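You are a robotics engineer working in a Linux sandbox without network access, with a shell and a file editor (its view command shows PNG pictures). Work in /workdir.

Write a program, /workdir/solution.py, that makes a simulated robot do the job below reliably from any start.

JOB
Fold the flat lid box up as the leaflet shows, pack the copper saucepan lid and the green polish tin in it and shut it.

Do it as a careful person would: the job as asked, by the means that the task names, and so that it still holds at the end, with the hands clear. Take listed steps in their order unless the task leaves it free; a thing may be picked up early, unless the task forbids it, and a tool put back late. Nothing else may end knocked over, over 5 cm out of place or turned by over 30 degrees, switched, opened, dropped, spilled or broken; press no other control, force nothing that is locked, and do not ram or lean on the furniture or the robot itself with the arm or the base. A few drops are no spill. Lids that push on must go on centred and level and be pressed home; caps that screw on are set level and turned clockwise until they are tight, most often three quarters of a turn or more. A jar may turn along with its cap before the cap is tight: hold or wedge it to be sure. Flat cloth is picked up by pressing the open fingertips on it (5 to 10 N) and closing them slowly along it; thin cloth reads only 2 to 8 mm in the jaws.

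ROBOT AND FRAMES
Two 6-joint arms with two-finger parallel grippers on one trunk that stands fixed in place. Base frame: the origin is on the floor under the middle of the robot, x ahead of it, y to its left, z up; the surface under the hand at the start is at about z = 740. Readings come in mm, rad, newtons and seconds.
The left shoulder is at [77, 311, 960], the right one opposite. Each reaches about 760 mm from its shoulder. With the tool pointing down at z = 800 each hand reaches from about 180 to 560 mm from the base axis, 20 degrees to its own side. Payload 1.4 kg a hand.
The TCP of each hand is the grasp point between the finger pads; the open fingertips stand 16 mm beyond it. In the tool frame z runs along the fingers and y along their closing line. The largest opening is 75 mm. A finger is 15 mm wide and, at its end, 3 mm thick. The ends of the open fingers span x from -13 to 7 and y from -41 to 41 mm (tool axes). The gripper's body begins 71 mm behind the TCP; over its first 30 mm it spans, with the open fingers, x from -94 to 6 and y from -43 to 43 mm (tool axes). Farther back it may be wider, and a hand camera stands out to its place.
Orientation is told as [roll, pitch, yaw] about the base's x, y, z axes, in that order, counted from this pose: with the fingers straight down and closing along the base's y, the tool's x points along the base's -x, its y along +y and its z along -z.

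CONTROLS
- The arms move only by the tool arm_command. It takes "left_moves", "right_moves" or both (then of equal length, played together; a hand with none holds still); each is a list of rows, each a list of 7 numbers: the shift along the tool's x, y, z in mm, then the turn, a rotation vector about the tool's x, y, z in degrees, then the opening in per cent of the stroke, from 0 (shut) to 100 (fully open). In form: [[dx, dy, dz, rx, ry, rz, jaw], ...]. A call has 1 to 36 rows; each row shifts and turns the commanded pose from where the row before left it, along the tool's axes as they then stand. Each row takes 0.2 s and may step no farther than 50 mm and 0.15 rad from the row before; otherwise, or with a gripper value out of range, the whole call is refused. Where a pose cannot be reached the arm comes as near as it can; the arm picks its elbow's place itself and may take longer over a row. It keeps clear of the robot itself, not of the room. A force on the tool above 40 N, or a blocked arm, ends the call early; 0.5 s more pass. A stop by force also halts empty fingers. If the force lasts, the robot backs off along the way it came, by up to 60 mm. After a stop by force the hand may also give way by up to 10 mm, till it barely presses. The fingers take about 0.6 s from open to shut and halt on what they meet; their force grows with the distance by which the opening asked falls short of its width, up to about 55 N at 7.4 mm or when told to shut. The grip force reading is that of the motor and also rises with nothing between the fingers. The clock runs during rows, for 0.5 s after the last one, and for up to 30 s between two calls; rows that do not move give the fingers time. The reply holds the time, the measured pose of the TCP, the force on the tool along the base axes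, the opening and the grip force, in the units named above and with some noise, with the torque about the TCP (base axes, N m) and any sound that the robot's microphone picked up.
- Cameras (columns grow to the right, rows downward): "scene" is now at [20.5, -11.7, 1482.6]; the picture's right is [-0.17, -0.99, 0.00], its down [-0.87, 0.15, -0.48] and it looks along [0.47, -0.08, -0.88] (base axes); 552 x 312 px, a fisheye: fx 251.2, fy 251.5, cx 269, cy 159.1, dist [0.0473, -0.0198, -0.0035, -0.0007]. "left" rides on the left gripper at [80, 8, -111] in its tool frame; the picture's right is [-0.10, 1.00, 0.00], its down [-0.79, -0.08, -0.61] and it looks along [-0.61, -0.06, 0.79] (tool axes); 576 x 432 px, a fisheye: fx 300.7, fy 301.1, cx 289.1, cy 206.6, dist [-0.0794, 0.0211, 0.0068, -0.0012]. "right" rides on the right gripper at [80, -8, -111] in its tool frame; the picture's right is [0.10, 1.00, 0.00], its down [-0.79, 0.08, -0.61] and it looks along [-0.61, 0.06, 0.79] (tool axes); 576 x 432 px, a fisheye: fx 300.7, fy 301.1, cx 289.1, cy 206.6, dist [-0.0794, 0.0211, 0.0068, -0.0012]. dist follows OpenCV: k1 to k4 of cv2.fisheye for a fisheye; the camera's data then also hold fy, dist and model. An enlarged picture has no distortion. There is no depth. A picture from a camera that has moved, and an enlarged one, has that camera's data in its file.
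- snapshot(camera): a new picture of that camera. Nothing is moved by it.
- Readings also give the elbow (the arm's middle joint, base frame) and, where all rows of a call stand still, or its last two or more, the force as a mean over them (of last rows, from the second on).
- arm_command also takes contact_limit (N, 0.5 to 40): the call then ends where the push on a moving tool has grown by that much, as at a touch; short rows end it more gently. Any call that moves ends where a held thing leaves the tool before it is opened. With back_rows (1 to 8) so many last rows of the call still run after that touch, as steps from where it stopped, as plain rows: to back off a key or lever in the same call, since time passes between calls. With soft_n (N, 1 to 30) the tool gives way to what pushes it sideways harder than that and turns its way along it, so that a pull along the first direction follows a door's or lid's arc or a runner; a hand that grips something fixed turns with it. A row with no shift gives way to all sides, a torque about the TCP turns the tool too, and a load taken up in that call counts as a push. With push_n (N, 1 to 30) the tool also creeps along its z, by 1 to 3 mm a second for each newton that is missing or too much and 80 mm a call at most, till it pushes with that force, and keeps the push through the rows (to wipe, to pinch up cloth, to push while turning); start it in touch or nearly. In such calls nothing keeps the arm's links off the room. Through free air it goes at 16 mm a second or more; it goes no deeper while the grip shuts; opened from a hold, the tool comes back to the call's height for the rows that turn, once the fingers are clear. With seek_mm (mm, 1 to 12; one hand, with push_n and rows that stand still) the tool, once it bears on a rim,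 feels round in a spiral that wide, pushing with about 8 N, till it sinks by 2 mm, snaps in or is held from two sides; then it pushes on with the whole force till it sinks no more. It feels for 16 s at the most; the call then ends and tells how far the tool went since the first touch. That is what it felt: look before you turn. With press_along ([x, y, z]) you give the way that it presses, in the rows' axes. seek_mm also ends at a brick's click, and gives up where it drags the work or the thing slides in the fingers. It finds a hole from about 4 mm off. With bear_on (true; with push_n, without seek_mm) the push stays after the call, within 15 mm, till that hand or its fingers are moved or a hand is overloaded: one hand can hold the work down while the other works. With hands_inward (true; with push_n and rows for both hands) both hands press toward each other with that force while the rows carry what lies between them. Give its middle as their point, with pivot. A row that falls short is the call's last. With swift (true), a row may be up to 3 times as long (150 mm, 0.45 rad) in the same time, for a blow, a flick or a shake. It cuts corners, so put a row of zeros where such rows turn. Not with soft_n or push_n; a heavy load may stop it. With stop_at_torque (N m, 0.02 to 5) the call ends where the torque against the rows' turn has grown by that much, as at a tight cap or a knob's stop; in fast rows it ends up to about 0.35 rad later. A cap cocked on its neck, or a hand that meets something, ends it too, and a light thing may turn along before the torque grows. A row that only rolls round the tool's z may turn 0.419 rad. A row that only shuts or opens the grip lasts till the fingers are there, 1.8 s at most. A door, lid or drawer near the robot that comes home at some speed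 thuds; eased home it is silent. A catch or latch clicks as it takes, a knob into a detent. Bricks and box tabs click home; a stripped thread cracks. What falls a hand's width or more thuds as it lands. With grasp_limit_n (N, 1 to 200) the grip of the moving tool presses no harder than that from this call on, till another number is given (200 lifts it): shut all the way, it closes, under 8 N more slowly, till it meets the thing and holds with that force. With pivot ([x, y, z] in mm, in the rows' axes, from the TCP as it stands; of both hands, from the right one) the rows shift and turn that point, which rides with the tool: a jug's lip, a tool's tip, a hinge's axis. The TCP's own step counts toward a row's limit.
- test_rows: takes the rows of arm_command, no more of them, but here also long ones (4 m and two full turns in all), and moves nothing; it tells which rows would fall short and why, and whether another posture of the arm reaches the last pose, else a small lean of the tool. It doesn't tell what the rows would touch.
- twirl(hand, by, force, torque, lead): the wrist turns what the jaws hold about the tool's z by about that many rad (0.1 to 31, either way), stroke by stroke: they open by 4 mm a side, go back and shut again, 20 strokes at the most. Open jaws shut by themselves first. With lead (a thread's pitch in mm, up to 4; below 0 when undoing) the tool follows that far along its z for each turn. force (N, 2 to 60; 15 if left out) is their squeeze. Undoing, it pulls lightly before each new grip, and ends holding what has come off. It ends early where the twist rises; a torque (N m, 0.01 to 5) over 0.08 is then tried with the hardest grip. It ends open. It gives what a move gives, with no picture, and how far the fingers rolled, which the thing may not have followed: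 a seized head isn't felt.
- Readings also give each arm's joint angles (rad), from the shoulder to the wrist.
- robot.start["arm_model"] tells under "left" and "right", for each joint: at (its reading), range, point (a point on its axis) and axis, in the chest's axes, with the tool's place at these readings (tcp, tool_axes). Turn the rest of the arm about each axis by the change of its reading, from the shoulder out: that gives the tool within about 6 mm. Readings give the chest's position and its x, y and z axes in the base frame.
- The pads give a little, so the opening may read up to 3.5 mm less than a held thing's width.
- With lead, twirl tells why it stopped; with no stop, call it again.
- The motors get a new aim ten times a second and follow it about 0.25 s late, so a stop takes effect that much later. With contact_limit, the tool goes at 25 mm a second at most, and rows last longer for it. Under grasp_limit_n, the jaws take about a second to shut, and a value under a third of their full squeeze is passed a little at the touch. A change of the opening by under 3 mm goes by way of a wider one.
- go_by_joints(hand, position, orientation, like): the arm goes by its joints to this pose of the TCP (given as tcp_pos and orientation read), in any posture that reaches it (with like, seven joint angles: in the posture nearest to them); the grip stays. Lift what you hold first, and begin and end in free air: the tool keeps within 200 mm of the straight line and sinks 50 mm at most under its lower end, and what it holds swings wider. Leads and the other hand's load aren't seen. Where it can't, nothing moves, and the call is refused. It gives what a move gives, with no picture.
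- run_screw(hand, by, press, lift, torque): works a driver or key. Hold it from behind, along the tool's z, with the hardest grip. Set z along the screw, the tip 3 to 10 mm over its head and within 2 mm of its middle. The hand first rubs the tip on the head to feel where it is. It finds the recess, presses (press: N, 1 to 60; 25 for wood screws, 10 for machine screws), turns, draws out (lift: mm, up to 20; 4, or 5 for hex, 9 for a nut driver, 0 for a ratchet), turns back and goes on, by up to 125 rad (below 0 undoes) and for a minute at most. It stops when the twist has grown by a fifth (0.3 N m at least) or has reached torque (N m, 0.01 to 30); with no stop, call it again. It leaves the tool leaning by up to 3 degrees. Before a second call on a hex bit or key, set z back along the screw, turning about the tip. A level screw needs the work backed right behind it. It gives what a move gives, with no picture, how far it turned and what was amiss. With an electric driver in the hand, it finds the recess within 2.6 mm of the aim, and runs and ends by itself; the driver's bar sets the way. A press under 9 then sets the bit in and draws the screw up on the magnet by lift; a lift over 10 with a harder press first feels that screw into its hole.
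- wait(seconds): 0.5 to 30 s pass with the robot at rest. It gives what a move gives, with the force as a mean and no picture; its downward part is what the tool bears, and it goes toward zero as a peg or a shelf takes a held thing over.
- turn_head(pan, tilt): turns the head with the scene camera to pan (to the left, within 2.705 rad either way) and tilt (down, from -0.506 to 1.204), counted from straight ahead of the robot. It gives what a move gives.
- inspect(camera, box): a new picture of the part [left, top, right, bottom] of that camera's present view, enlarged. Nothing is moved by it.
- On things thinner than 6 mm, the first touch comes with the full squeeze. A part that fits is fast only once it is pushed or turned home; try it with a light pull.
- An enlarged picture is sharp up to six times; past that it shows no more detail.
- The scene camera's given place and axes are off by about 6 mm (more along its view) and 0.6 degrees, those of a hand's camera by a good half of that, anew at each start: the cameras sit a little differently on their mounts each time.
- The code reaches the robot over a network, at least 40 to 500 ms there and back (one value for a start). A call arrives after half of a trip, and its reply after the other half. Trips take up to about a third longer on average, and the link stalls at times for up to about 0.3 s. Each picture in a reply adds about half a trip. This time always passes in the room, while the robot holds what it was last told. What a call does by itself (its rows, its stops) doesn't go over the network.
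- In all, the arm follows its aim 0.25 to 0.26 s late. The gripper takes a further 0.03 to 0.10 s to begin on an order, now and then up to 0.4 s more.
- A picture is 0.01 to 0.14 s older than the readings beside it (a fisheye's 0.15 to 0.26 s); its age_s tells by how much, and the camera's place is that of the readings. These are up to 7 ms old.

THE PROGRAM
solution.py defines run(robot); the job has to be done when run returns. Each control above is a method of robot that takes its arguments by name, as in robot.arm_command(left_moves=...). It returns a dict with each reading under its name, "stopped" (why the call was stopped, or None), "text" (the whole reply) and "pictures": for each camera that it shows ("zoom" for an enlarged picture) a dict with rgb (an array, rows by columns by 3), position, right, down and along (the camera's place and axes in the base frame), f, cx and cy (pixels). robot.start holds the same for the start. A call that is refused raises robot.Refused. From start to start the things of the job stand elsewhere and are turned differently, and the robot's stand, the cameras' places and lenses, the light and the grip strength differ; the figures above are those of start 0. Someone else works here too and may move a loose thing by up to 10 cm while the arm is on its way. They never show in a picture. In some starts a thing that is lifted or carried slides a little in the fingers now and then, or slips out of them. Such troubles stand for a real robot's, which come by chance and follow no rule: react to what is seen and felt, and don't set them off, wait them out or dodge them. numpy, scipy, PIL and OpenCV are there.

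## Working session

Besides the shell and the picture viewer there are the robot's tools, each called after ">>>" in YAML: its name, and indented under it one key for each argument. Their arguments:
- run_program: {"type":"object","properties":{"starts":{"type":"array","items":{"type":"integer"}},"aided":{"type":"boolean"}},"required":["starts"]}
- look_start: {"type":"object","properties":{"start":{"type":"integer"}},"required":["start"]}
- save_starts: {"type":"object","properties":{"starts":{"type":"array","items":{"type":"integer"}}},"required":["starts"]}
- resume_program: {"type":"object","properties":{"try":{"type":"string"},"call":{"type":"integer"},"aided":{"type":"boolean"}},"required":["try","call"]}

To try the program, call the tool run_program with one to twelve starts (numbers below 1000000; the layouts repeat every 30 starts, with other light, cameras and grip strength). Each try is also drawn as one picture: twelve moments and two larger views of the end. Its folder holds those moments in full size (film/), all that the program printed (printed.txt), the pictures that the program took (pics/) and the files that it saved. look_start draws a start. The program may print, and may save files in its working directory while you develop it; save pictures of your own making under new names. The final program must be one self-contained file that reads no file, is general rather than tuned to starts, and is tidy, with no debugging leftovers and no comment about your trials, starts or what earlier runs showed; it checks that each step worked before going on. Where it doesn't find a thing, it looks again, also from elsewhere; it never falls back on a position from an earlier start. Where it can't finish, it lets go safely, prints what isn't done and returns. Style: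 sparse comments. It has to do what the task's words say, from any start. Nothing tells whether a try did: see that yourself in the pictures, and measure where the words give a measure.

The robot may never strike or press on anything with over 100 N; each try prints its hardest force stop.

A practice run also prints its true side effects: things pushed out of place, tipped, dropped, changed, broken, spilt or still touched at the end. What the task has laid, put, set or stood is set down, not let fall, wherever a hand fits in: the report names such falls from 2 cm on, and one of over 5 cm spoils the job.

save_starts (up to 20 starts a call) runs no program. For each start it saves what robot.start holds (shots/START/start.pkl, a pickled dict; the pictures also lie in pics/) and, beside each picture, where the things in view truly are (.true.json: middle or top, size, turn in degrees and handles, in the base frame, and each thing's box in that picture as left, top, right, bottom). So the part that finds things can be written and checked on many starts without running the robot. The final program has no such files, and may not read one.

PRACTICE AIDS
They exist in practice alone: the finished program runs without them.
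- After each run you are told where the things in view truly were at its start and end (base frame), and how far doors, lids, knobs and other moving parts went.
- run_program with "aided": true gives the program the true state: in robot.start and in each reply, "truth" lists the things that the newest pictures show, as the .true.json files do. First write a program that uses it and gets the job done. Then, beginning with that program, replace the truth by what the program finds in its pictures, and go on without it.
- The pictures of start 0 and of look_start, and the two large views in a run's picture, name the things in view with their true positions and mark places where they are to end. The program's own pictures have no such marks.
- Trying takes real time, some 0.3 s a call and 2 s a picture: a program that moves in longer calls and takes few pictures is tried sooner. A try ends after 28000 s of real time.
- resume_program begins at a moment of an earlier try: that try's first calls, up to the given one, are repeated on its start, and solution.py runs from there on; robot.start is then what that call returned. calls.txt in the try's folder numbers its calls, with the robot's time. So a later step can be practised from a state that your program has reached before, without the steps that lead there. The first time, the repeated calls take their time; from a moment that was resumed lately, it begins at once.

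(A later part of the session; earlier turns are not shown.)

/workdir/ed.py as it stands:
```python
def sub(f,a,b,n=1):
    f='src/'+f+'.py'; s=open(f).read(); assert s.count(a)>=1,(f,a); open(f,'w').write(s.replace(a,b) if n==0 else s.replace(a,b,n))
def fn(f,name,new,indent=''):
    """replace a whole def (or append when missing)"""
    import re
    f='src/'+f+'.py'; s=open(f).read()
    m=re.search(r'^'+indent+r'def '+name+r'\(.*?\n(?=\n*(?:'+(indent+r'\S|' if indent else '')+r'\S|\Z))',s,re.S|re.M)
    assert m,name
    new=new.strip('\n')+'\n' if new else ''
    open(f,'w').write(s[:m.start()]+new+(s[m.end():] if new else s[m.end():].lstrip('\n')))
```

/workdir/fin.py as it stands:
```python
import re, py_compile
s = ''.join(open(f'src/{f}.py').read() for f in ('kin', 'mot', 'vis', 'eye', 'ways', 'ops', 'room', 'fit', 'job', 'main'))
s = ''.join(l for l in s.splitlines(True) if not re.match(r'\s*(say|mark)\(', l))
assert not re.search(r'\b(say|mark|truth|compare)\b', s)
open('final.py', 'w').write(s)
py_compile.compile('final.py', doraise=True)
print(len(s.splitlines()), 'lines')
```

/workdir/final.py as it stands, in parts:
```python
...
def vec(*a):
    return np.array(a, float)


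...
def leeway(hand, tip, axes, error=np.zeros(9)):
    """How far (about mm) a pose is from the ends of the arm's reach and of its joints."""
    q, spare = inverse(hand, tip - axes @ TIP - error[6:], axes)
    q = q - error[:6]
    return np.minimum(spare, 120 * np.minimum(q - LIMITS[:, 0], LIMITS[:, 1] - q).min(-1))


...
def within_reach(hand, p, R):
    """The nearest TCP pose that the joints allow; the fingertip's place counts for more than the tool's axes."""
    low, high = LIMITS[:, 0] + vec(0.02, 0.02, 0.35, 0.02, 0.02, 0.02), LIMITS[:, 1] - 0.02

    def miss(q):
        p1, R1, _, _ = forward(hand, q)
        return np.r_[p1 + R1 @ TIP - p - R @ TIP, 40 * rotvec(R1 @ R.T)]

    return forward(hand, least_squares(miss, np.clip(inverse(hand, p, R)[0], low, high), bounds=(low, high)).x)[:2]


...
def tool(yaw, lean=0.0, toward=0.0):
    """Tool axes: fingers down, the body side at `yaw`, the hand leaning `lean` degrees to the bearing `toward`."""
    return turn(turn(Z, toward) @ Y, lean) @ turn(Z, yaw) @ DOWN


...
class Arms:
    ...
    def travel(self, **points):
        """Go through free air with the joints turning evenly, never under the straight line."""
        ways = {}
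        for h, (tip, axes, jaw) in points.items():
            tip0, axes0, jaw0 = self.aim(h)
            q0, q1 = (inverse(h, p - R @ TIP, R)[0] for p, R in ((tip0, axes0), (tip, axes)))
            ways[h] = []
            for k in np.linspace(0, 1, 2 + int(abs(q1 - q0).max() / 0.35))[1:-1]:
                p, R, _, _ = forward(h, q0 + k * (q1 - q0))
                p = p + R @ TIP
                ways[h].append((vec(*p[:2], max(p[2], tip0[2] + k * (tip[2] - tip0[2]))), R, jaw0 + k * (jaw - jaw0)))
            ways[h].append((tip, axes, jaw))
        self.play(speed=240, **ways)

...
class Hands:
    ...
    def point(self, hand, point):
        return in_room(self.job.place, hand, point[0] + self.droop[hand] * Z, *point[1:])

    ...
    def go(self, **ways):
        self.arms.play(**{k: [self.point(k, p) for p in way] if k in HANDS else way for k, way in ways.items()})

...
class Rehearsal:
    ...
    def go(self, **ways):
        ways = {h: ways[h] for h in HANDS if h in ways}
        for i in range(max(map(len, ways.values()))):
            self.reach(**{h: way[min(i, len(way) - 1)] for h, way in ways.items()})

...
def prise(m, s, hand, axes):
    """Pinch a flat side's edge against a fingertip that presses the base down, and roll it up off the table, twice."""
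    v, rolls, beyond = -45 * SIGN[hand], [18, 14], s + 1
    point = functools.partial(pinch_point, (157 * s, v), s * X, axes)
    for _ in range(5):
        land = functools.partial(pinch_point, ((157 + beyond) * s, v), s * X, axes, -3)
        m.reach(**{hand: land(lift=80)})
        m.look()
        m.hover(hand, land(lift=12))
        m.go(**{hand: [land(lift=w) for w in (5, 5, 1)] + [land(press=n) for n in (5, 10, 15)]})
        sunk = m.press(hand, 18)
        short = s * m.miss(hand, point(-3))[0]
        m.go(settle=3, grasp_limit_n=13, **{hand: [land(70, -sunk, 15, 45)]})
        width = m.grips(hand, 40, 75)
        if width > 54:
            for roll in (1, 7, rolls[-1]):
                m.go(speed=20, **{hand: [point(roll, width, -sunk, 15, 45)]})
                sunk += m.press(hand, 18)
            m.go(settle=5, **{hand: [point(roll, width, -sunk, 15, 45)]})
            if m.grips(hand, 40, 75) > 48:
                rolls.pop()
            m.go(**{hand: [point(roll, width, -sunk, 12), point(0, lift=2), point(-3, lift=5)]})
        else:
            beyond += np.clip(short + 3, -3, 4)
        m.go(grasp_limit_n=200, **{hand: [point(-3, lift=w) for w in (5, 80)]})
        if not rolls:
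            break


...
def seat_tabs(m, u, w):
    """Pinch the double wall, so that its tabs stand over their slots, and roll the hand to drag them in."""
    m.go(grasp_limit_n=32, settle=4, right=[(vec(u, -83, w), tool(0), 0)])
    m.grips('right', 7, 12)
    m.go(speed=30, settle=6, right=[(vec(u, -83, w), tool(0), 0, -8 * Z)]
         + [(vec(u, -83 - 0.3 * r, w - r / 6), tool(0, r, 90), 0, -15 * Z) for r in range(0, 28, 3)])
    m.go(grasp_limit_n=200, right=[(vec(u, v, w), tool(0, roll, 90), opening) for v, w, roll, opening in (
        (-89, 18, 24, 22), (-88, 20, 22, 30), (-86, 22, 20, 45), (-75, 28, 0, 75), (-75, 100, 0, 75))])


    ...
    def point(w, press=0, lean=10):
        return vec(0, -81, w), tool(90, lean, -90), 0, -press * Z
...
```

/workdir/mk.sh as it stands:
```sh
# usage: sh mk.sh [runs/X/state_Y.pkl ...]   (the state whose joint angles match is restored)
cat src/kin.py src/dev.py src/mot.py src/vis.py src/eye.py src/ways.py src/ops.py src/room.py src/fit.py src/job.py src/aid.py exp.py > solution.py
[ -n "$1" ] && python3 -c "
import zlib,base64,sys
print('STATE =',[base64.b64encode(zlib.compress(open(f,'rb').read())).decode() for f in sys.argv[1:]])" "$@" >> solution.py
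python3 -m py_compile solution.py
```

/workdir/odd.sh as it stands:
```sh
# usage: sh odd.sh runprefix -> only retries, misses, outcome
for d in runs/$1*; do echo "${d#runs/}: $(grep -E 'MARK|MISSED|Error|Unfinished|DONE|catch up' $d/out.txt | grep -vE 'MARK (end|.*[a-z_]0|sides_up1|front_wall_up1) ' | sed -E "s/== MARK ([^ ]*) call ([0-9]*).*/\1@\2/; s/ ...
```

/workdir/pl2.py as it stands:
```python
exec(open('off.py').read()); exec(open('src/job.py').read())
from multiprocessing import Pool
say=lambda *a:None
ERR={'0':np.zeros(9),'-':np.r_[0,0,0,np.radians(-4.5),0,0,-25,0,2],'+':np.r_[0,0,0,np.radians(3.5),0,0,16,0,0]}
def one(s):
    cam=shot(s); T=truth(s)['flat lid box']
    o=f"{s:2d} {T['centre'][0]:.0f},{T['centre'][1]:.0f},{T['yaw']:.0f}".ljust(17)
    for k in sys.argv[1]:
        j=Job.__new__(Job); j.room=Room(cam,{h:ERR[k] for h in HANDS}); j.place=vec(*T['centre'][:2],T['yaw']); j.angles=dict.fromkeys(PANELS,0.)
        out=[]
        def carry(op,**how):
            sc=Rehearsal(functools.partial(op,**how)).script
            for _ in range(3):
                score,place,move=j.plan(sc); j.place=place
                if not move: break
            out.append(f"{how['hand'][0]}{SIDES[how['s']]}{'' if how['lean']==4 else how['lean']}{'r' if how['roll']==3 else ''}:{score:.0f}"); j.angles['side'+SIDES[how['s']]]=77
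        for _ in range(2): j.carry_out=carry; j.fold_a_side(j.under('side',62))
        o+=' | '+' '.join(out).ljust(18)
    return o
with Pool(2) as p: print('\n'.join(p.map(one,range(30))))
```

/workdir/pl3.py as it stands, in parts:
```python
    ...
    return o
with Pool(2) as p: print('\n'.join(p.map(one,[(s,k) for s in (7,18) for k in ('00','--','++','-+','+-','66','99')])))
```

```bash
cd /workdir && cat > /tmp/e.py <<'E'
from ed import *
sub('kin',"np.minimum(spare, 120 *","np.minimum(spare - 6, 120 *")
sub('kin',"vec(0.02, 0.02, 0.35, 0.02","vec(0.02, 0.02, 0.5, 0.02")
sub('mot',"speed=240","speed=220")
sub('ops',"""    m.go(grasp_limit_n=200, right=[(vec(u, v, w), tool(0, roll, 90), opening) for v, w, roll, opening in (
        (-89, 18, 24, 22), (-88, 20, 22, 30), (-86, 22, 20, 45), (-75, 28, 0, 75), (-75, 100, 0, 75))])""",
"""    m.go(right=[(vec(u, v, w), tool(0, roll, 90), opening, -press * Z) for v, w, roll, opening, press in (
        (-90, 14, 26, 0, 8), (-89, 16, 25, 0, 2), (-89, 18, 24, 10, 0), (-88, 20, 22, 28, 0), (-86, 22, 20, 45, 0), (-75, 28, 0, 75, 0))])
    m.go(grasp_limit_n=200, right=[(vec(u, -75, 100), tool(0), 75)])""")
sub('ops',"""            m.go(**{hand: [point(roll, width, -sunk, 12), point(0, lift=2), point(-3, lift=5)]})""",
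"""            m.go(**{hand: [point(roll, width, -sunk, 8, 45), point(roll, width, 0, 4), point(0, lift=2)]})""")
E
PYTHONPATH=. python3 /tmp/e.py; time OMP_NUM_THREADS=1 timeout 550 python3 pl2.py 0-+ | grep -vE "(:18 +[^ ]*:18 *\| [^ ]*){2}:18 +[^ ]*:18"; sed -i "s/('00','--','++','-+','+-','66','99')/('00','--','++')/" pl3.py; OMP_NUM_THREADS=1 python3 pl3.py | sed -E 's/ [a-zA-Z+-]*:18\**//g'
```

```text
 1 333,-13,-8     | r+:18 r-:18        | r+:15 r-:18        | r+:18 r-:18       
 6 364,-111,8     | r-0:10 r+:18       | r-0:10 r+:18       | r+:18 r-:18       
 8 476,86,-11     | l-:18 r+:18        | l-:18 r+:18        | r-:14 r+:18       
 9 509,12,28      | r-:18 r+:18        | r-0:1 r+:18        | r-:18 r+:18       
10 429,107,-27    | l-:18 r+:18        | l-:16 r+:18        | r-:12 r+:18       
12 491,71,-1      | r-:7 r+:18         | l-:16 r+:18        | r-:18 r+:18       
13 326,-13,14     | l+:18 r-:18        | l+:18 r-:18        | r+:10 r-:18       
14 363,100,7      | l+:18 r-:18        | l+:16 r-:18        | l+:18 r-:18       
15 471,-157,-17   | l-24:8 r+:18       | l-24:-11 r+:18     | l-24:18 r+:18     
18 479,108,6      | l-:13 r+:18        | r-24:18 r+:18      | l-:18 r+:18       
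19 504,-27,33     | r-:18 r+:18        | r-:15 r+:18        | r-:18 r+:18       
20 486,41,18      | r-:18 r+:18        | r-:7 r+:18         | r-:18 r+:18       
21 379,-1,-12     | r-:6 r+:18         | r-:6 r+:18         | r+:11 r-:18       
22 360,1,5        | l+24:14 r-:18      | l+24r:18 r-:18     | l+:15 r-:18       
24 505,-10,29     | r-:18 r+:18        | r-:11 r+:18        | r-:18 r+:18       
29 417,-74,-6     | l-:15 r+:18        | l-:15 r+:18        | l-:15 r+:18       
7 00  w-:16*
7 --  w-:8*
7 ++ 
18 00  w-:16*
18 --  w-:8* pan:11*
18 ++ 
real	2m32.780s
user	4m44.221s
sys	0m0.391s
```

```bash
cd /workdir && cat > /tmp/e.py <<'E'
from ed import *
sub('ops',"""    m.go(right=[(vec(u, v, w), tool(0, roll, 90), opening, -press * Z) for v, w, roll, opening, press in (
        (-90, 14, 26, 0, 8), (-89, 16, 25, 0, 2), (-89, 18, 24, 10, 0), (-88, 20, 22, 28, 0), (-86, 22, 20, 45, 0), (-75, 28, 0, 75, 0))])
""","""    m.go(right=[(vec(u, v, w), tool(0, roll, 90), opening) for v, w, roll, opening in ((-88, 18, 24, 26), (-86, 21, 20, 45), (-75, 28, 0, 75))])
""")
sub('ops',"[point(roll, width, -sunk, 8, 45), point(roll, width, 0, 4), point(0, lift=2)]","[point(roll, width, -sunk, 12), point(0, lift=2)]")
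E
PYTHONPATH=. python3 /tmp/e.py; sh mk.sh; python3 fin.py
```

```text
1685 lines
```

>>> run_program:
  starts: [210,211,212,214,217,218,220,225,228,230,234,235]

```text
start 210: the program ran to its end; ended at 1044 s after 513 calls; force stops 0; side effects: none; picture: runs/071_start210/film.png
truly, at the start (base frame, mm): flat lid box middle [452.0, -106.0, 741.0], turned 11.0 degrees; copper saucepan lid middle [599.0, 430.0, 755.0], turned -57.0 degrees; flat lid box inside top [452.0, -104.0, 743.0], turned 11.0 degrees; green polish tin middle [643.0, -286.0, 749.0], turned -33.0 degrees; flat lid box left front ear middle [348.0, -242.0, 741.0], turned to -0.0 degrees (shut 90.0, open 0.0); flat lid box lid flap middle [387.0, 215.0, 741.0], turned to 0.0 degrees (shut 90.0, open 0.0); flat lid box inner wall middle [487.0, -278.0, 741.0], turned to -0.0 degrees (shut 90.0, open 0.0); flat lid box wall top middle [481.0, -248.0, 741.0], turned to -0.0 degrees (shut 90.0, open 0.0); flat lid box front wall middle [475.0, -218.0, 741.0], turned to -0.0 degrees (shut 90.0, open 0.0); flat lid box left side middle [325.0, -132.0, 741.0], turned to 0.0 degrees (shut 90.0, open 0.0); flat lid box lid middle [408.0, 113.0, 741.0], turned to 0.0 degrees (shut 90.0, open 0.0)
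truly, at the end (base frame, mm): flat lid box middle [363.0, -22.0, 741.0], turned -8.0 degrees; copper saucepan lid middle [391.0, -23.0, 758.0], turned -147.0 degrees; flat lid box inside top [364.0, -20.0, 743.0], turned -8.0 degrees
truly, parts that move: flat lid box left front ear turns from 90 (shut) to 0 (open) degrees: -0 at the start, -2.4 to 132.3 on the way, 89.6 at the end; flat lid box lid flap turns from 90 (shut) to 0 (open) degrees: 0 at the start, -20.5 to 136.7 on the way, 88 at the end; flat lid box inner wall turns from 90 (shut) to 0 (open) degrees: -0 at the start, -0 to 109 on the way, 94.9 at the end; flat lid box wall top turns from 90 (shut) to 0 (open) degrees: -0 at the start, -0 to 97.6 on the way, 84.4 at the end; flat lid box front wall turns from 90 (shut) to 0 (open) degrees: -0 at the start, -0 to 90.5 on the way, 89.5 at the end; flat lid box left side turns from 90 (shut) to 0 (open) degrees: 0 at the start, 0 to 135.6 on the way, 89.6 at the end; flat lid box lid turns from 90 (shut) to 0 (open) degrees: 0 at the start, -1 to 91.9 on the way, 91.7 at the end; flat lid box left lid wing turns from 90 (shut) to 0 (open) degrees: 0 at the start, -0.2 to 155.1 on the way, 89.6 at the end

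start 211: the program ran to its end; ended at 877 s after 445 calls; force stops 0; side effects: none; picture: runs/071_start211/film.png
truly, at the start (base frame, mm): flat lid box middle [333.0, -13.0, 741.0], turned -8.0 degrees; copper saucepan lid middle [421.0, 488.0, 755.0], turned -132.0 degrees; flat lid box inside top [333.0, -11.0, 743.0], turned -8.0 degrees; green polish tin middle [524.0, -278.0, 749.0], turned 120.0 degrees; flat lid box front wall middle [317.0, -126.0, 741.0], turned to -0.0 degrees (shut 90.0, open 0.0); flat lid box wall top middle [313.0, -157.0, 741.0], turned to -0.0 degrees (shut 90.0, open 0.0); flat lid box inner wall middle [309.0, -187.0, 741.0], turned to -0.0 degrees (shut 90.0, open 0.0); flat lid box left front ear middle [190.0, -107.0, 741.0], turned to -0.0 degrees (shut 90.0, open 0.0); flat lid box right front ear middle [445.0, -142.0, 741.0], turned to -0.0 degrees (shut 90.0, open 0.0); flat lid box left side middle [205.0, 5.0, 741.0], turned to 0.0 degrees (shut 90.0, open 0.0); flat lid box right side middle [461.0, -31.0, 741.0], turned to 0.0 degrees (shut 90.0, open 0.0); flat lid box back wall middle [349.0, 100.0, 741.0], turned to -0.0 degrees (shut 90.0, open 0.0); flat lid box left back ear middle [221.0, 116.0, 741.0], turned to 0.0 degrees (shut 90.0, open 0.0); flat lid box lid flap middle [378.0, 312.0, 741.0], turned to 0.0 degrees (shut 90.0, open 0.0); flat lid box right back ear middle [476.0, 81.0, 741.0], turned to 0.0 degrees (shut 90.0, open 0.0); flat lid box lid middle [364.0, 208.0, 741.0], turned to 0.0 degrees (shut 90.0, open 0.0)
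truly, at the end (base frame, mm): flat lid box middle [344.0, -39.0, 741.0], turned 3.0 degrees; copper saucepan lid middle [374.0, -38.0, 758.0], turned 144.0 degrees; flat lid box inside top [344.0, -38.0, 743.0], turned 3.0 degrees; green polish tin middle [282.0, -55.0, 752.0], turned 135.0 degrees; flat lid box left front ear middle [276.0, -127.0, 769.0], turned to 89.6 degrees (shut 90.0, open 0.0); flat lid box wall top middle [348.0, -123.0, 797.0], turned to 83.9 degrees (shut 90.0, open 0.0)
truly, parts that move: flat lid box front wall turns from 90 (shut) to 0 (open) degrees: -0 at the start, -0 to 90.7 on the way, 89.5 at the end; flat lid box wall top turns from 90 (shut) to 0 (open) degrees: -0 at the start, -0 to 96.6 on the way, 83.9 at the end; flat lid box inner wall turns from 90 (shut) to 0 (open) degrees: -0 at the start, -0 to 109.2 on the way, 95.3 at the end; flat lid box left front ear turns from 90 (shut) to 0 (open) degrees: -0 at the start, -9.3 to 131.6 on the way, 89.6 at the end; flat lid box right front ear turns from 90 (shut) to 0 (open) degrees: -0 at the start, -4.5 to 134.1 on the way, 89.6 at the end; flat lid box left side turns from 90 (shut) to 0 (open) degrees: 0 at the start, 0 to 139.2 on the way, 89.4 at the end; flat lid box right side turns from 90 (shut) to 0 (open) degrees: 0 at the start, 0 to 136.9 on the way, 89.4 at the end; flat lid box back wall turns from 90 (shut) to 0 (open) degrees: -0 at the start, -2.4 to 90.4 on the way, 87.6 at the end

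start 212: the program ran to its end; ended at 1017 s after 500 calls; force stops 0; side effects: none; picture: runs/071_start212/film.png
truly, at the start (base frame, mm): flat lid box middle [457.0, -174.0, 741.0], turned 34.0 degrees; copper saucepan lid middle [578.0, 359.0, 755.0], turned -129.0 degrees; flat lid box inside top [456.0, -172.0, 743.0], turned 34.0 degrees; green polish tin middle [411.0, -450.0, 749.0], turned -179.0 degrees; flat lid box left front ear middle [415.0, -339.0, 741.0], turned to -0.0 degrees (shut 90.0, open 0.0); flat lid box lid flap middle [272.0, 97.0, 741.0], turned to 0.0 degrees (shut 90.0, open 0.0); flat lid box left side middle [351.0, -247.0, 741.0], turned to 0.0 degrees (shut 90.0, open 0.0); flat lid box right lid wing middle [427.0, 80.0, 741.0], turned to 0.0 degrees (shut 90.0, open 0.0); flat lid box left back ear middle [287.0, -154.0, 741.0], turned to 0.0 degrees (shut 90.0, open 0.0)
truly, at the end (base frame, mm): flat lid box middle [354.0, -22.0, 741.0], turned 3.0 degrees; copper saucepan lid middle [384.0, -20.0, 758.0], turned 154.0 degrees; flat lid box inside top [354.0, -20.0, 743.0], turned 3.0 degrees
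truly, parts that move: flat lid box left front ear turns from 90 (shut) to 0 (open) degrees: -0 at the start, -1.1 to 132 on the way, 89.6 at the end; flat lid box lid flap turns from 90 (shut) to 0 (open) degrees: 0 at the start, -21.5 to 139.8 on the way, 87.4 at the end; flat lid box left side turns from 90 (shut) to 0 (open) degrees: 0 at the start, 0 to 134.8 on the way, 89.6 at the end; flat lid box right lid wing turns from 90 (shut) to 0 (open) degrees: 0 at the start, -0.2 to 155.6 on the way, 88.1 at the end; flat lid box left back ear turns from 90 (shut) to 0 (open) degrees: 0 at the start, -1 to 164.4 on the way, 92.5 at the end; flat lid box inner wall turns from 90 (shut) to 0 (open) degrees: -0 at the start, -0 to 111.2 on the way, 96.7 at the end; flat lid box wall top turns from 90 (shut) to 0 (open) degrees: -0 at the start, -0 to 98.4 on the way, 82.5 at the end; flat lid box front wall turns from 90 (shut) to 0 (open) degrees: -0 at the start, -0 to 90.5 on the way, 89.5 at the end

start 214: the program ran to its end; ended at 852 s after 444 calls; force stops 0; side effects: none; picture: runs/071_start214/film.png
truly, at the start (base frame, mm): flat lid box middle [435.0, 12.0, 741.0], turned 16.0 degrees; copper saucepan lid middle [413.0, 445.0, 755.0], turned -160.0 degrees; flat lid box inside top [435.0, 14.0, 743.0], turned 16.0 degrees; green polish tin middle [550.0, -381.0, 749.0], turned -140.0 degrees; flat lid box left back ear middle [280.0, 85.0, 741.0], turned to 0.0 degrees (shut 90.0, open 0.0); flat lid box left lid wing middle [258.0, 197.0, 741.0], turned to 0.0 degrees (shut 90.0, open 0.0); flat lid box back wall middle [403.0, 122.0, 741.0], turned to -0.0 degrees (shut 90.0, open 0.0); flat lid box lid middle [373.0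, 227.0, 741.0], turned to 0.0 degrees (shut 90.0, open 0.0); flat lid box left side middle [311.0, -24.0, 741.0], turned to 0.0 degrees (shut 90.0, open 0.0); flat lid box lid flap middle [344.0, 327.0, 741.0], turned to 0.0 degrees (shut 90.0, open 0.0); flat lid box right lid wing middle [486.0, 263.0, 741.0], turned to 0.0 degrees (shut 90.0, open 0.0); flat lid box right back ear middle [528.0, 156.0, 741.0], turned to 0.0 degrees (shut 90.0, open 0.0); flat lid box right side middle [559.0, 48.0, 741.0], turned to 0.0 degrees (shut 90.0, open 0.0); flat lid box left front ear middle [343.0, -132.0, 741.0], turned to -0.0 degrees (shut 90.0, open 0.0); flat lid box front wall middle [467.0, -98.0, 741.0], turned to -0.0 degrees (shut 90.0, open 0.0); flat lid box wall top middle [476.0, -127.0, 741.0], turned to -0.0 degrees (shut 90.0, open 0.0)
truly, at the end (base frame, mm): flat lid box middle [360.0, -31.0, 741.0], turned 4.0 degrees; copper saucepan lid middle [390.0, -26.0, 758.0], turned 122.0 degrees; flat lid box inside top [359.0, -29.0, 743.0], turned 4.0 degrees; flat lid box left front ear middle [293.0, -119.0, 769.0], turned to 89.6 degrees (shut 90.0, open 0.0)
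truly, parts that move: flat lid box left back ear turns from 90 (shut) to 0 (open) degrees: 0 at the start, -2.3 to 168.8 on the way, 89.7 at the end; flat lid box left lid wing turns from 90 (shut) to 0 (open) degrees: 0 at the start, 0 to 155.9 on the way, 89.3 at the end; flat lid box back wall turns from 90 (shut) to 0 (open) degrees: -0 at the start, -2.4 to 90.4 on the way, 87.7 at the end; flat lid box lid turns from 90 (shut) to 0 (open) degrees: 0 at the start, -1 to 91.9 on the way, 91.8 at the end; flat lid box left side turns from 90 (shut) to 0 (open) degrees: 0 at the start, 0 to 135.6 on the way, 89.5 at the end; flat lid box lid flap turns from 90 (shut) to 0 (open) degrees: 0 at the start, -21.8 to 136.2 on the way, 87.9 at the end; flat lid box right lid wing turns from 90 (shut) to 0 (open) degrees: 0 at the start, 0 to 155.6 on the way, 89 at the end; flat lid box right back ear turns from 90 (shut) to 0 (open) degrees: 0 at the start, -3.6 to 169.6 on the way, 97.5 at the end

start 217: the program ran to its end; ended at 1011 s after 481 calls; force stops 1, the hardest at 40 N; side effects: none; picture: runs/071_start217/film.png
truly, at the start (base frame, mm): flat lid box middle [410.0, 31.0, 741.0], turned -24.0 degrees; copper saucepan lid middle [441.0, 558.0, 755.0], turned 12.0 degrees; flat lid box inside top [411.0, 33.0, 743.0], turned -24.0 degrees; green polish tin middle [308.0, -210.0, 749.0], turned 103.0 degrees; flat lid box front wall middle [364.0, -73.0, 741.0], turned to -0.0 degrees (shut 90.0, open 0.0); flat lid box wall top middle [351.0, -101.0, 741.0], turned to -0.0 degrees (shut 90.0, open 0.0); flat lid box inner wall middle [339.0, -129.0, 741.0], turned to -0.0 degrees (shut 90.0, open 0.0); flat lid box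 left back ear middle [338.0, 186.0, 741.0], turned to 0.0 degrees (shut 90.0, open 0.0); flat lid box left front ear middle [247.0, -19.0, 741.0], turned to -0.0 degrees (shut 90.0, open 0.0); flat lid box left lid wing middle [394.0, 287.0, 741.0], turned to 0.0 degrees (shut 90.0, open 0.0); flat lid box left side middle [292.0, 84.0, 741.0], turned to 0.0 degrees (shut 90.0, open 0.0); flat lid box right front ear middle [482.0, -124.0, 741.0], turned to -0.0 degrees (shut 90.0, open 0.0); flat lid box back wall middle [457.0, 136.0, 741.0], turned to -0.0 degrees (shut 90.0, open 0.0); flat lid box lid middle [501.0, 235.0, 741.0], turned to 0.0 degrees (shut 90.0, open 0.0); flat lid box right side middle [528.0, -21.0, 741.0], turned to 0.0 degrees (shut 90.0, open 0.0); flat lid box lid flap middle [544.0, 331.0, 741.0], turned to 0.0 degrees (shut 90.0, open 0.0)
truly, at the end (base frame, mm): flat lid box middle [365.0, -32.0, 741.0], turned -5.0 degrees; copper saucepan lid middle [392.0, -34.0, 758.0], turned -87.0 degrees; flat lid box inside top [365.0, -31.0, 743.0], turned -5.0 degrees
truly, parts that move: flat lid box front wall turns from 90 (shut) to 0 (open) degrees: -0 at the start, -0 to 90.5 on the way, 89.5 at the end; flat lid box wall top turns from 90 (shut) to 0 (open) degrees: -0 at the start, -0 to 97.3 on the way, 82.9 at the end; flat lid box inner wall turns from 90 (shut) to 0 (open) degrees: -0 at the start, -0 to 111.2 on the way, 96.3 at the end; flat lid box left back ear turns from 90 (shut) to 0 (open) degrees: 0 at the start, -12 to 168.5 on the way, 90.5 at the end; flat lid box left front ear turns from 90 (shut) to 0 (open) degrees: -0 at the start, -12.1 to 130.2 on the way, 89.6 at the end; flat lid box left lid wing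 turns from 90 (shut) to 0 (open) degrees: 0 at the start, -0.1 to 154.1 on the way, 88.9 at the end; flat lid box left side turns from 90 (shut) to 0 (open) degrees: 0 at the start, 0 to 140.5 on the way, 89.4 at the end; flat lid box right front ear turns from 90 (shut) to 0 (open) degrees: -0 at the start, -5.1 to 134.3 on the way, 89.6 at the end

start 218: the program ran to its end; ended at 1031 s after 440 calls; force stops 0; side effects: none; picture: runs/071_start218/film.png
truly, at the start (base frame, mm): flat lid box middle [476.0, 86.0, 741.0], turned -11.0 degrees; copper saucepan lid middle [428.0, 511.0, 755.0], turned 98.0 degrees; flat lid box inside top [477.0, 88.0, 743.0], turned -11.0 degrees; green polish tin middle [494.0, -330.0, 749.0], turned 39.0 degrees; flat lid box left back ear middle [370.0, 220.0, 741.0], turned to 0.0 degrees (shut 90.0, open 0.0); flat lid box left lid wing middle [402.0, 331.0, 741.0], turned to 0.0 degrees (shut 90.0, open 0.0); flat lid box left side middle [349.0, 110.0, 741.0], turned to 0.0 degrees (shut 90.0, open 0.0); flat lid box back wall middle [497.0, 198.0, 741.0], turned to -0.0 degrees (shut 90.0, open 0.0); flat lid box lid middle [517.0, 306.0, 741.0], turned to 0.0 degrees (shut 90.0, open 0.0); flat lid box left front ear middle [329.0, -1.0, 741.0], turned to -0.0 degrees (shut 90.0, open 0.0); flat lid box lid flap middle [536.0, 408.0, 741.0], turned to 0.0 degrees (shut 90.0, open 0.0); flat lid box front wall middle [456.0, -26.0, 741.0], turned to -0.0 degrees (shut 90.0, open 0.0); flat lid box right back ear middle [624.0, 173.0, 741.0], turned to 0.0 degrees (shut 90.0, open 0.0); flat lid box right lid wing middle [634.0, 287.0, 741.0], turned to 0.0 degrees (shut 90.0, open 0.0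); flat lid box inner wall middle [444.0, -87.0, 741.0], turned to -0.0 degrees (shut 90.0, open 0.0); flat lid box wall top middle [450.0, -57.0, 741.0], turned to -0.0 degrees (shut 90.0, open 0.0)
truly, at the end (base frame, mm): flat lid box middle [370.0, -21.0, 741.0], turned 4.0 degrees; copper saucepan lid middle [399.0, -17.0, 758.0], turned 6.0 degrees; flat lid box inside top [370.0, -19.0, 743.0], turned 4.0 degrees
truly, parts that move: flat lid box left back ear turns from 90 (shut) to 0 (open) degrees: 0 at the start, -1.1 to 169.2 on the way, 91.8 at the end; flat lid box left lid wing turns from 90 (shut) to 0 (open) degrees: 0 at the start, 0 to 154.5 on the way, 90.1 at the end; flat lid box left side turns from 90 (shut) to 0 (open) degrees: 0 at the start, 0 to 134.7 on the way, 89.6 at the end; flat lid box back wall turns from 90 (shut) to 0 (open) degrees: -0 at the start, -2.4 to 90.6 on the way, 87.9 at the end; flat lid box lid turns from 90 (shut) to 0 (open) degrees: 0 at the start, -1 to 91.8 on the way, 91.6 at the end; flat lid box left front ear turns from 90 (shut) to 0 (open) degrees: -0 at the start, -1.1 to 131.8 on the way, 89.6 at the end; flat lid box lid flap turns from 90 (shut) to 0 (open) degrees: 0 at the start, -20.2 to 135.9 on the way, 88.1 at the end; flat lid box front wall turns from 90 (shut) to 0 (open) degrees: -0 at the start, -0 to 90.6 on the way, 89.5 at the end

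start 220: the program ran to its end; ended at 962 s after 508 calls; force stops 0; side effects: none; picture: runs/071_start220/film.png
truly, at the start (base frame, mm): flat lid box middle [429.0, 107.0, 741.0], turned -27.0 degrees; copper saucepan lid middle [361.0, 495.0, 755.0], turned -86.0 degrees; flat lid box inside top [430.0, 108.0, 743.0], turned -27.0 degrees; green polish tin middle [478.0, -234.0, 749.0], turned -94.0 degrees; flat lid box left lid wing middle [425.0, 362.0, 741.0], turned to 0.0 degrees (shut 90.0, open 0.0); flat lid box left back ear middle [364.0, 265.0, 741.0], turned to 0.0 degrees (shut 90.0, open 0.0); flat lid box lid flap middle [576.0, 400.0, 741.0], turned to 0.0 degrees (shut 90.0, open 0.0); flat lid box inner wall middle [350.0, -50.0, 741.0], turned to -0.0 degrees (shut 90.0, open 0.0); flat lid box lid middle [529.0, 306.0, 741.0], turned to 0.0 degrees (shut 90.0, open 0.0); flat lid box wall top middle [364.0, -23.0, 741.0], turned to -0.0 degrees (shut 90.0, open 0.0)
truly, at the end (base frame, mm): flat lid box middle [363.0, -30.0, 741.0], turned -9.0 degrees; copper saucepan lid middle [393.0, -31.0, 758.0], turned 157.0 degrees; flat lid box inside top [363.0, -28.0, 743.0], turned -9.0 degrees
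truly, parts that move: flat lid box left lid wing turns from 90 (shut) to 0 (open) degrees: 0 at the start, -0.1 to 154.7 on the way, 88.3 at the end; flat lid box left back ear turns from 90 (shut) to 0 (open) degrees: 0 at the start, -4.9 to 168.3 on the way, 90 at the end; flat lid box lid flap turns from 90 (shut) to 0 (open) degrees: 0 at the start, -21.2 to 137.2 on the way, 87.8 at the end; flat lid box inner wall turns from 90 (shut) to 0 (open) degrees: -0 at the start, -0 to 109.3 on the way, 94.9 at the end; flat lid box lid turns from 90 (shut) to 0 (open) degrees: 0 at the start, -1 to 92.8 on the way, 91.9 at the end; flat lid box wall top turns from 90 (shut) to 0 (open) degrees: -0 at the start, -0 to 98.3 on the way, 84.3 at the end; flat lid box left side turns from 90 (shut) to 0 (open) degrees: 0 at the start, 0 to 136.7 on the way, 89.8 at the end; flat lid box back wall turns from 90 (shut) to 0 (open) degrees: -0 at the start, -2.4 to 90.4 on the way, 87.8 at the end

start 225: the program ran to its end; ended at 1006 s after 501 calls; force stops 0; side effects: none; picture: runs/071_start225/film.png
truly, at the start (base frame, mm): flat lid box middle [471.0, -157.0, 741.0], turned -17.0 degrees; copper saucepan lid middle [429.0, 416.0, 755.0], turned -58.0 degrees; flat lid box inside top [472.0, -155.0, 743.0], turned -17.0 degrees; green polish tin middle [554.0, -455.0, 749.0], turned 112.0 degrees; flat lid box inner wall middle [419.0, -325.0, 741.0], turned to -0.0 degrees (shut 90.0, open 0.0); flat lid box wall top middle [428.0, -296.0, 741.0], turned to -0.0 degrees (shut 90.0, open 0.0); flat lid box left front ear middle [315.0, -226.0, 741.0], turned to -0.0 degrees (shut 90.0, open 0.0); flat lid box left lid wing middle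 [425.0, 95.0, 741.0], turned to 0.0 degrees (shut 90.0, open 0.0); flat lid box front wall middle [437.0, -266.0, 741.0], turned to -0.0 degrees (shut 90.0, open 0.0); flat lid box lid flap middle [568.0, 156.0, 741.0], turned to 0.0 degrees (shut 90.0, open 0.0)
truly, at the end (base frame, mm): flat lid box middle [389.0, -8.0, 741.0], turned -8.0 degrees; copper saucepan lid middle [416.0, -11.0, 758.0], turned -143.0 degrees; flat lid box inside top [389.0, -7.0, 743.0], turned -8.0 degrees
truly, parts that move: flat lid box inner wall turns from 90 (shut) to 0 (open) degrees: -0 at the start, -0 to 105.8 on the way, 94.2 at the end; flat lid box wall top turns from 90 (shut) to 0 (open) degrees: -0 at the start, -0 to 96.6 on the way, 85 at the end; flat lid box left front ear turns from 90 (shut) to 0 (open) degrees: -0 at the start, -4.1 to 133.5 on the way, 89.6 at the end; flat lid box left lid wing turns from 90 (shut) to 0 (open) degrees: 0 at the start, -0.7 to 154.6 on the way, 88.8 at the end; flat lid box front wall turns from 90 (shut) to 0 (open) degrees: -0 at the start, -0 to 90.5 on the way, 89.5 at the end; flat lid box lid flap turns from 90 (shut) to 0 (open) degrees: 0 at the start, -19.7 to 138.2 on the way, 89.2 at the end; flat lid box right front ear turns from 90 (shut) to 0 (open) degrees: -0 at the start, -0.8 to 133.3 on the way, 89.6 at the end; flat lid box left back ear turns from 90 (shut) to 0 (open) degrees: 0 at the start, -4.1 to 166.2 on the way, 89.8 at the end

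start 228: the program ran to its end; ended at 989 s after 501 calls; force stops 0; side effects: none; picture: runs/071_start228/film.png
truly, at the start (base frame, mm): flat lid box middle [479.0, 108.0, 741.0], turned 6.0 degrees; copper saucepan lid middle [607.0, 600.0, 755.0], turned -127.0 degrees; flat lid box inside top [479.0, 110.0, 743.0], turned 6.0 degrees; green polish tin middle [436.0, -167.0, 749.0], turned 66.0 degrees; flat lid box left front ear middle [362.0, -17.0, 741.0], turned to -0.0 degrees (shut 90.0, open 0.0); flat lid box left side middle [351.0, 95.0, 741.0], turned to 0.0 degrees (shut 90.0, open 0.0); flat lid box wall top middle [494.0, -36.0, 741.0], turned to -0.0 degrees (shut 90.0, open 0.0); flat lid box front wall middle [491.0, -5.0, 741.0], turned to -0.0 degrees (shut 90.0, open 0.0); flat lid box inner wall middle [497.0, -66.0, 741.0], turned to -0.0 degrees (shut 90.0, open 0.0); flat lid box left back ear middle [339.0, 207.0, 741.0], turned to 0.0 degrees (shut 90.0, open 0.0); flat lid box left lid wing middle [337.0, 321.0, 741.0], turned to 0.0 degrees (shut 90.0, open 0.0); flat lid box lid flap middle [445.0, 434.0, 741.0], turned to 0.0 degrees (shut 90.0, open 0.0); flat lid box back wall middle [467.0, 222.0, 741.0], turned to -0.0 degrees (shut 90.0, open 0.0); flat lid box lid middle [456.0, 330.0, 741.0], turned to 0.0 degrees (shut 90.0, open 0.0); flat lid box right front ear middle [619.0, 10.0, 741.0], turned to -0.0 degrees (shut 90.0, open 0.0); flat lid box right side middle [607.0, 122.0, 741.0], turned to 0.0 degrees (shut 90.0, open 0.0)
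truly, at the end (base frame, mm): flat lid box middle [381.0, -12.0, 741.0], turned 0.0 degrees; copper saucepan lid middle [410.0, -11.0, 758.0], turned 145.0 degrees; flat lid box inside top [381.0, -11.0, 743.0], turned 0.0 degrees
truly, parts that move: flat lid box left front ear turns from 90 (shut) to 0 (open) degrees: -0 at the start, -9.2 to 131.7 on the way, 89.6 at the end; flat lid box left side turns from 90 (shut) to 0 (open) degrees: 0 at the start, 0 to 139.2 on the way, 89.9 at the end; flat lid box wall top turns from 90 (shut) to 0 (open) degrees: -0 at the start, -0 to 98.4 on the way, 84.8 at the end; flat lid box front wall turns from 90 (shut) to 0 (open) degrees: -0 at the start, -0 to 90.5 on the way, 89.5 at the end; flat lid box inner wall turns from 90 (shut) to 0 (open) degrees: -0 at the start, -0 to 109.2 on the way, 94.4 at the end; flat lid box left back ear turns from 90 (shut) to 0 (open) degrees: 0 at the start, -9.2 to 168.6 on the way, 93.5 at the end; flat lid box left lid wing turns from 90 (shut) to 0 (open) degrees: 0 at the start, 0 to 153.6 on the way, 88.8 at the end; flat lid box lid flap turns from 90 (shut) to 0 (open) degrees: 0 at the start, -22 to 136.7 on the way, 88.1 at the end

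start 230: the program ran to its end; ended at 1075 s after 565 calls; force stops 0; side effects: none; picture: runs/071_start230/film.png
truly, at the start (base frame, mm): flat lid box middle [486.0, 41.0, 741.0], turned 18.0 degrees; copper saucepan lid middle [504.0, 495.0, 755.0], turned 114.0 degrees; flat lid box inside top [485.0, 42.0, 743.0], turned 18.0 degrees; green polish tin middle [505.0, -271.0, 749.0], turned -50.0 degrees; flat lid box left lid wing middle [305.0, 221.0, 741.0], turned to 0.0 degrees (shut 90.0, open 0.0); flat lid box left back ear middle [329.0, 109.0, 741.0], turned to 0.0 degrees (shut 90.0, open 0.0); flat lid box lid middle [419.0, 253.0, 741.0], turned to -0.0 degrees (shut 90.0, open 0.0); flat lid box back wall middle [451.0, 149.0, 741.0], turned to -0.0 degrees (shut 90.0, open 0.0); flat lid box left side middle [363.0, 2.0, 741.0], turned to 0.0 degrees (shut 90.0, open 0.0); flat lid box lid flap middle [387.0, 353.0, 741.0], turned to 0.0 degrees (shut 90.0, open 0.0); flat lid box right lid wing middle [530.0, 292.0, 741.0], turned to 0.0 degrees (shut 90.0, open 0.0); flat lid box right back ear middle [575.0, 187.0, 741.0], turned to 0.0 degrees (shut 90.0, open 0.0); flat lid box left front ear middle [397.0, -106.0, 741.0], turned to -0.0 degrees (shut 90.0, open 0.0); flat lid box front wall middle [520.0, -68.0, 741.0], turned to -0.0 degrees (shut 90.0, open 0.0); flat lid box right side middle [609.0, 79.0, 741.0], turned to 0.0 degrees (shut 90.0, open 0.0)
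truly, at the end (base frame, mm): flat lid box middle [396.0, -10.0, 741.0], turned 8.0 degrees; copper saucepan lid middle [420.0, -2.0, 758.0], turned 30.0 degrees; flat lid box inside top [396.0, -8.0, 743.0], turned 8.0 degrees; green polish tin middle [338.0, -27.0, 752.0], turned -25.0 degrees
truly, parts that move: flat lid box left lid wing turns from 90 (shut) to 0 (open) degrees: 0 at the start, -0.4 to 155.7 on the way, 89.3 at the end; flat lid box left back ear turns from 90 (shut) to 0 (open) degrees: 0 at the start, -6.3 to 167.9 on the way, 89.9 at the end; flat lid box lid turns from 90 (shut) to 0 (open) degrees: -0 at the start, -1.1 to 91.9 on the way, 91.3 at the end; flat lid box back wall turns from 90 (shut) to 0 (open) degrees: -0 at the start, -2.5 to 90.4 on the way, 87.7 at the end; flat lid box left side turns from 90 (shut) to 0 (open) degrees: 0 at the start, 0 to 137.8 on the way, 89.5 at the end; flat lid box lid flap turns from 90 (shut) to 0 (open) degrees: 0 at the start, -20.4 to 137.9 on the way, 88.4 at the end; flat lid box right lid wing turns from 90 (shut) to 0 (open) degrees: 0 at the start, 0 to 154.6 on the way, 89.1 at the end; flat lid box right back ear turns from 90 (shut) to 0 (open) degrees: 0 at the start, -3.1 to 169 on the way, 96.6 at the end

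start 234: the program ran to its end; ended at 1170 s after 507 calls; force stops 0; side effects: none; picture: runs/071_start234/film.png
truly, at the start (base frame, mm): flat lid box middle [505.0, -10.0, 741.0], turned 29.0 degrees; copper saucepan lid middle [604.0, 366.0, 755.0], turned 104.0 degrees; flat lid box inside top [505.0, -9.0, 743.0], turned 29.0 degrees; green polish tin middle [466.0, -371.0, 749.0], turned 124.0 degrees; flat lid box left side middle [392.0, -72.0, 741.0], turned to 0.0 degrees (shut 90.0, open 0.0); flat lid box left front ear middle [446.0, -171.0, 741.0], turned to -0.0 degrees (shut 90.0, open 0.0); flat lid box left back ear middle [338.0, 27.0, 741.0], turned to 0.0 degrees (shut 90.0, open 0.0); flat lid box lid flap middle [348.0, 277.0, 741.0], turned to 0.0 degrees (shut 90.0, open 0.0); flat lid box front wall middle [560.0, -110.0, 741.0], turned to -0.0 degrees (shut 90.0, open 0.0); flat lid box wall top middle [575.0, -137.0, 741.0], turned to -0.0 degrees (shut 90.0, open 0.0); flat lid box left lid wing middle [293.0, 132.0, 741.0], turned to 0.0 degrees (shut 90.0, open 0.0); flat lid box back wall middle [451.0, 90.0, 741.0], turned to -0.0 degrees (shut 90.0, open 0.0); flat lid box inner wall middle [590.0, -164.0, 741.0], turned to -0.0 degrees (shut 90.0, open 0.0); flat lid box lid middle [398.0, 186.0, 741.0], turned to -0.0 degrees (shut 90.0, open 0.0); flat lid box right lid wing middle [500.0, 246.0, 741.0], turned to 0.0 degrees (shut 90.0, open 0.0)
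truly, at the end (base frame, mm): flat lid box middle [388.0, -12.0, 741.0], turned 8.0 degrees; copper saucepan lid middle [419.0, -6.0, 758.0], turned 29.0 degrees; flat lid box inside top [388.0, -10.0, 743.0], turned 8.0 degrees; green polish tin middle [331.0, -31.0, 752.0], turned 152.0 degrees
truly, parts that move: flat lid box left side turns from 90 (shut) to 0 (open) degrees: 0 at the start, 0 to 136.2 on the way, 89.9 at the end; flat lid box left front ear turns from 90 (shut) to 0 (open) degrees: -0 at the start, -3.4 to 133.6 on the way, 89.6 at the end; flat lid box left back ear turns from 90 (shut) to 0 (open) degrees: 0 at the start, -3.3 to 168.3 on the way, 89.8 at the end; flat lid box lid flap turns from 90 (shut) to 0 (open) degrees: 0 at the start, -20.7 to 137.4 on the way, 88.1 at the end; flat lid box front wall turns from 90 (shut) to 0 (open) degrees: -0 at the start, -0.1 to 90.6 on the way, 89.5 at the end; flat lid box wall top turns from 90 (shut) to 0 (open) degrees: -0 at the start, -0 to 98.4 on the way, 83.6 at the end; flat lid box left lid wing turns from 90 (shut) to 0 (open) degrees: 0 at the start, -0.3 to 153.2 on the way, 88.2 at the end; flat lid box back wall turns from 90 (shut) to 0 (open) degrees: -0 at the start, -2.4 to 90.4 on the way, 87.7 at the end

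start 235: the program ran to its end; ended at 1048 s after 439 calls; force stops 0; side effects: none; picture: runs/071_start235/film.png
truly, at the start (base frame, mm): flat lid box middle [478.0, -24.0, 741.0], turned 7.0 degrees; copper saucepan lid middle [453.0, 441.0, 755.0], turned 28.0 degrees; flat lid box inside top [478.0, -23.0, 743.0], turned 7.0 degrees; green polish tin middle [624.0, -309.0, 749.0], turned 98.0 degrees; flat lid box left lid wing middle [332.0, 185.0, 741.0], turned to 0.0 degrees (shut 90.0, open 0.0); flat lid box left back ear middle [336.0, 71.0, 741.0], turned to 0.0 degrees (shut 90.0, open 0.0); flat lid box lid middle [449.0, 197.0, 741.0], turned to 0.0 degrees (shut 90.0, open 0.0); flat lid box back wall middle [463.0, 89.0, 741.0], turned to -0.0 degrees (shut 90.0, open 0.0); flat lid box lid flap middle [436.0, 301.0, 741.0], turned to 0.0 degrees (shut 90.0, open 0.0); flat lid box left side middle [350.0, -41.0, 741.0], turned to 0.0 degrees (shut 90.0, open 0.0); flat lid box right lid wing middle [566.0, 216.0, 741.0], turned to 0.0 degrees (shut 90.0, open 0.0); flat lid box left front ear middle [365.0, -153.0, 741.0], turned to -0.0 degrees (shut 90.0, open 0.0); flat lid box right back ear middle [592.0, 104.0, 741.0], turned to 0.0 degrees (shut 90.0, open 0.0); flat lid box inner wall middle [501.0, -198.0, 741.0], turned to -0.0 degrees (shut 90.0, open 0.0); flat lid box wall top middle [497.0, -168.0, 741.0], turned to -0.0 degrees (shut 90.0, open 0.0); flat lid box right side middle [606.0, -8.0, 741.0], turned to 0.0 degrees (shut 90.0, open 0.0)
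truly, at the end (base frame, mm): flat lid box middle [355.0, -23.0, 741.0], turned 8.0 degrees; copper saucepan lid middle [383.0, -19.0, 758.0], turned -44.0 degrees; flat lid box inside top [354.0, -22.0, 743.0], turned 8.0 degrees
truly, parts that move: flat lid box left lid wing turns from 90 (shut) to 0 (open) degrees: 0 at the start, -0.1 to 153 on the way, 88.3 at the end; flat lid box left back ear turns from 90 (shut) to 0 (open) degrees: 0 at the start, -7.4 to 166.5 on the way, 91.1 at the end; flat lid box lid turns from 90 (shut) to 0 (open) degrees: 0 at the start, -1 to 95.6 on the way, 92.1 at the end; flat lid box back wall turns from 90 (shut) to 0 (open) degrees: -0 at the start, -2.3 to 89.4 on the way, 87.9 at the end; flat lid box lid flap turns from 90 (shut) to 0 (open) degrees: 0 at the start, -19.1 to 136.4 on the way, 87.7 at the end; flat lid box left side turns from 90 (shut) to 0 (open) degrees: 0 at the start, 0 to 138.3 on the way, 89.5 at the end; flat lid box right lid wing turns from 90 (shut) to 0 (open) degrees: 0 at the start, -0.1 to 155.5 on the way, 89.9 at the end; flat lid box left front ear turns from 90 (shut) to 0 (open) degrees: -0 at the start, -7.5 to 131.9 on the way, 89.6 at the end
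```

```bash
cd /workdir && sh odd.sh 071 | cut -c1-220 | head -150
```

```text
071_start210: sides_up2@210 MISSED saucepan lid packed the left hand holds 0.0 mm saucepan_lid_packed1@472 DONE  30,3 -56,-9 
071_start211: DONE  32,-1 -58,-13 
071_start212: DONE  31,0 -55,-14 
071_start214: DONE  32,2 -58,-12 
071_start217: STOP(FW,row2,r,40N) flap_in1@407 DONE  30,0 -55,-11 
071_start218: DONE  31,2 -54,-12 
071_start220: MISSED saucepan lid packed the left hand holds 0.0 mm MISSED saucepan lid packed the left hand holds 0.0 mm saucepan_lid_packed1@451 saucepan_lid_packed2@467 DONE  31,4 -55,-11 
071_start225: sides_up2@200 DONE  30,1 -57,-12 
071_start228: DONE  31,1 -56,-11 
071_start230: sides_up2@167 sides_up3@184 sides_up4@243 flap_in1@483 DONE  27,4 -55,-9 
071_start234: sides_up2@189 DONE  33,0 -55,-12 
071_start235: DONE  30,0 -53,-12 
```

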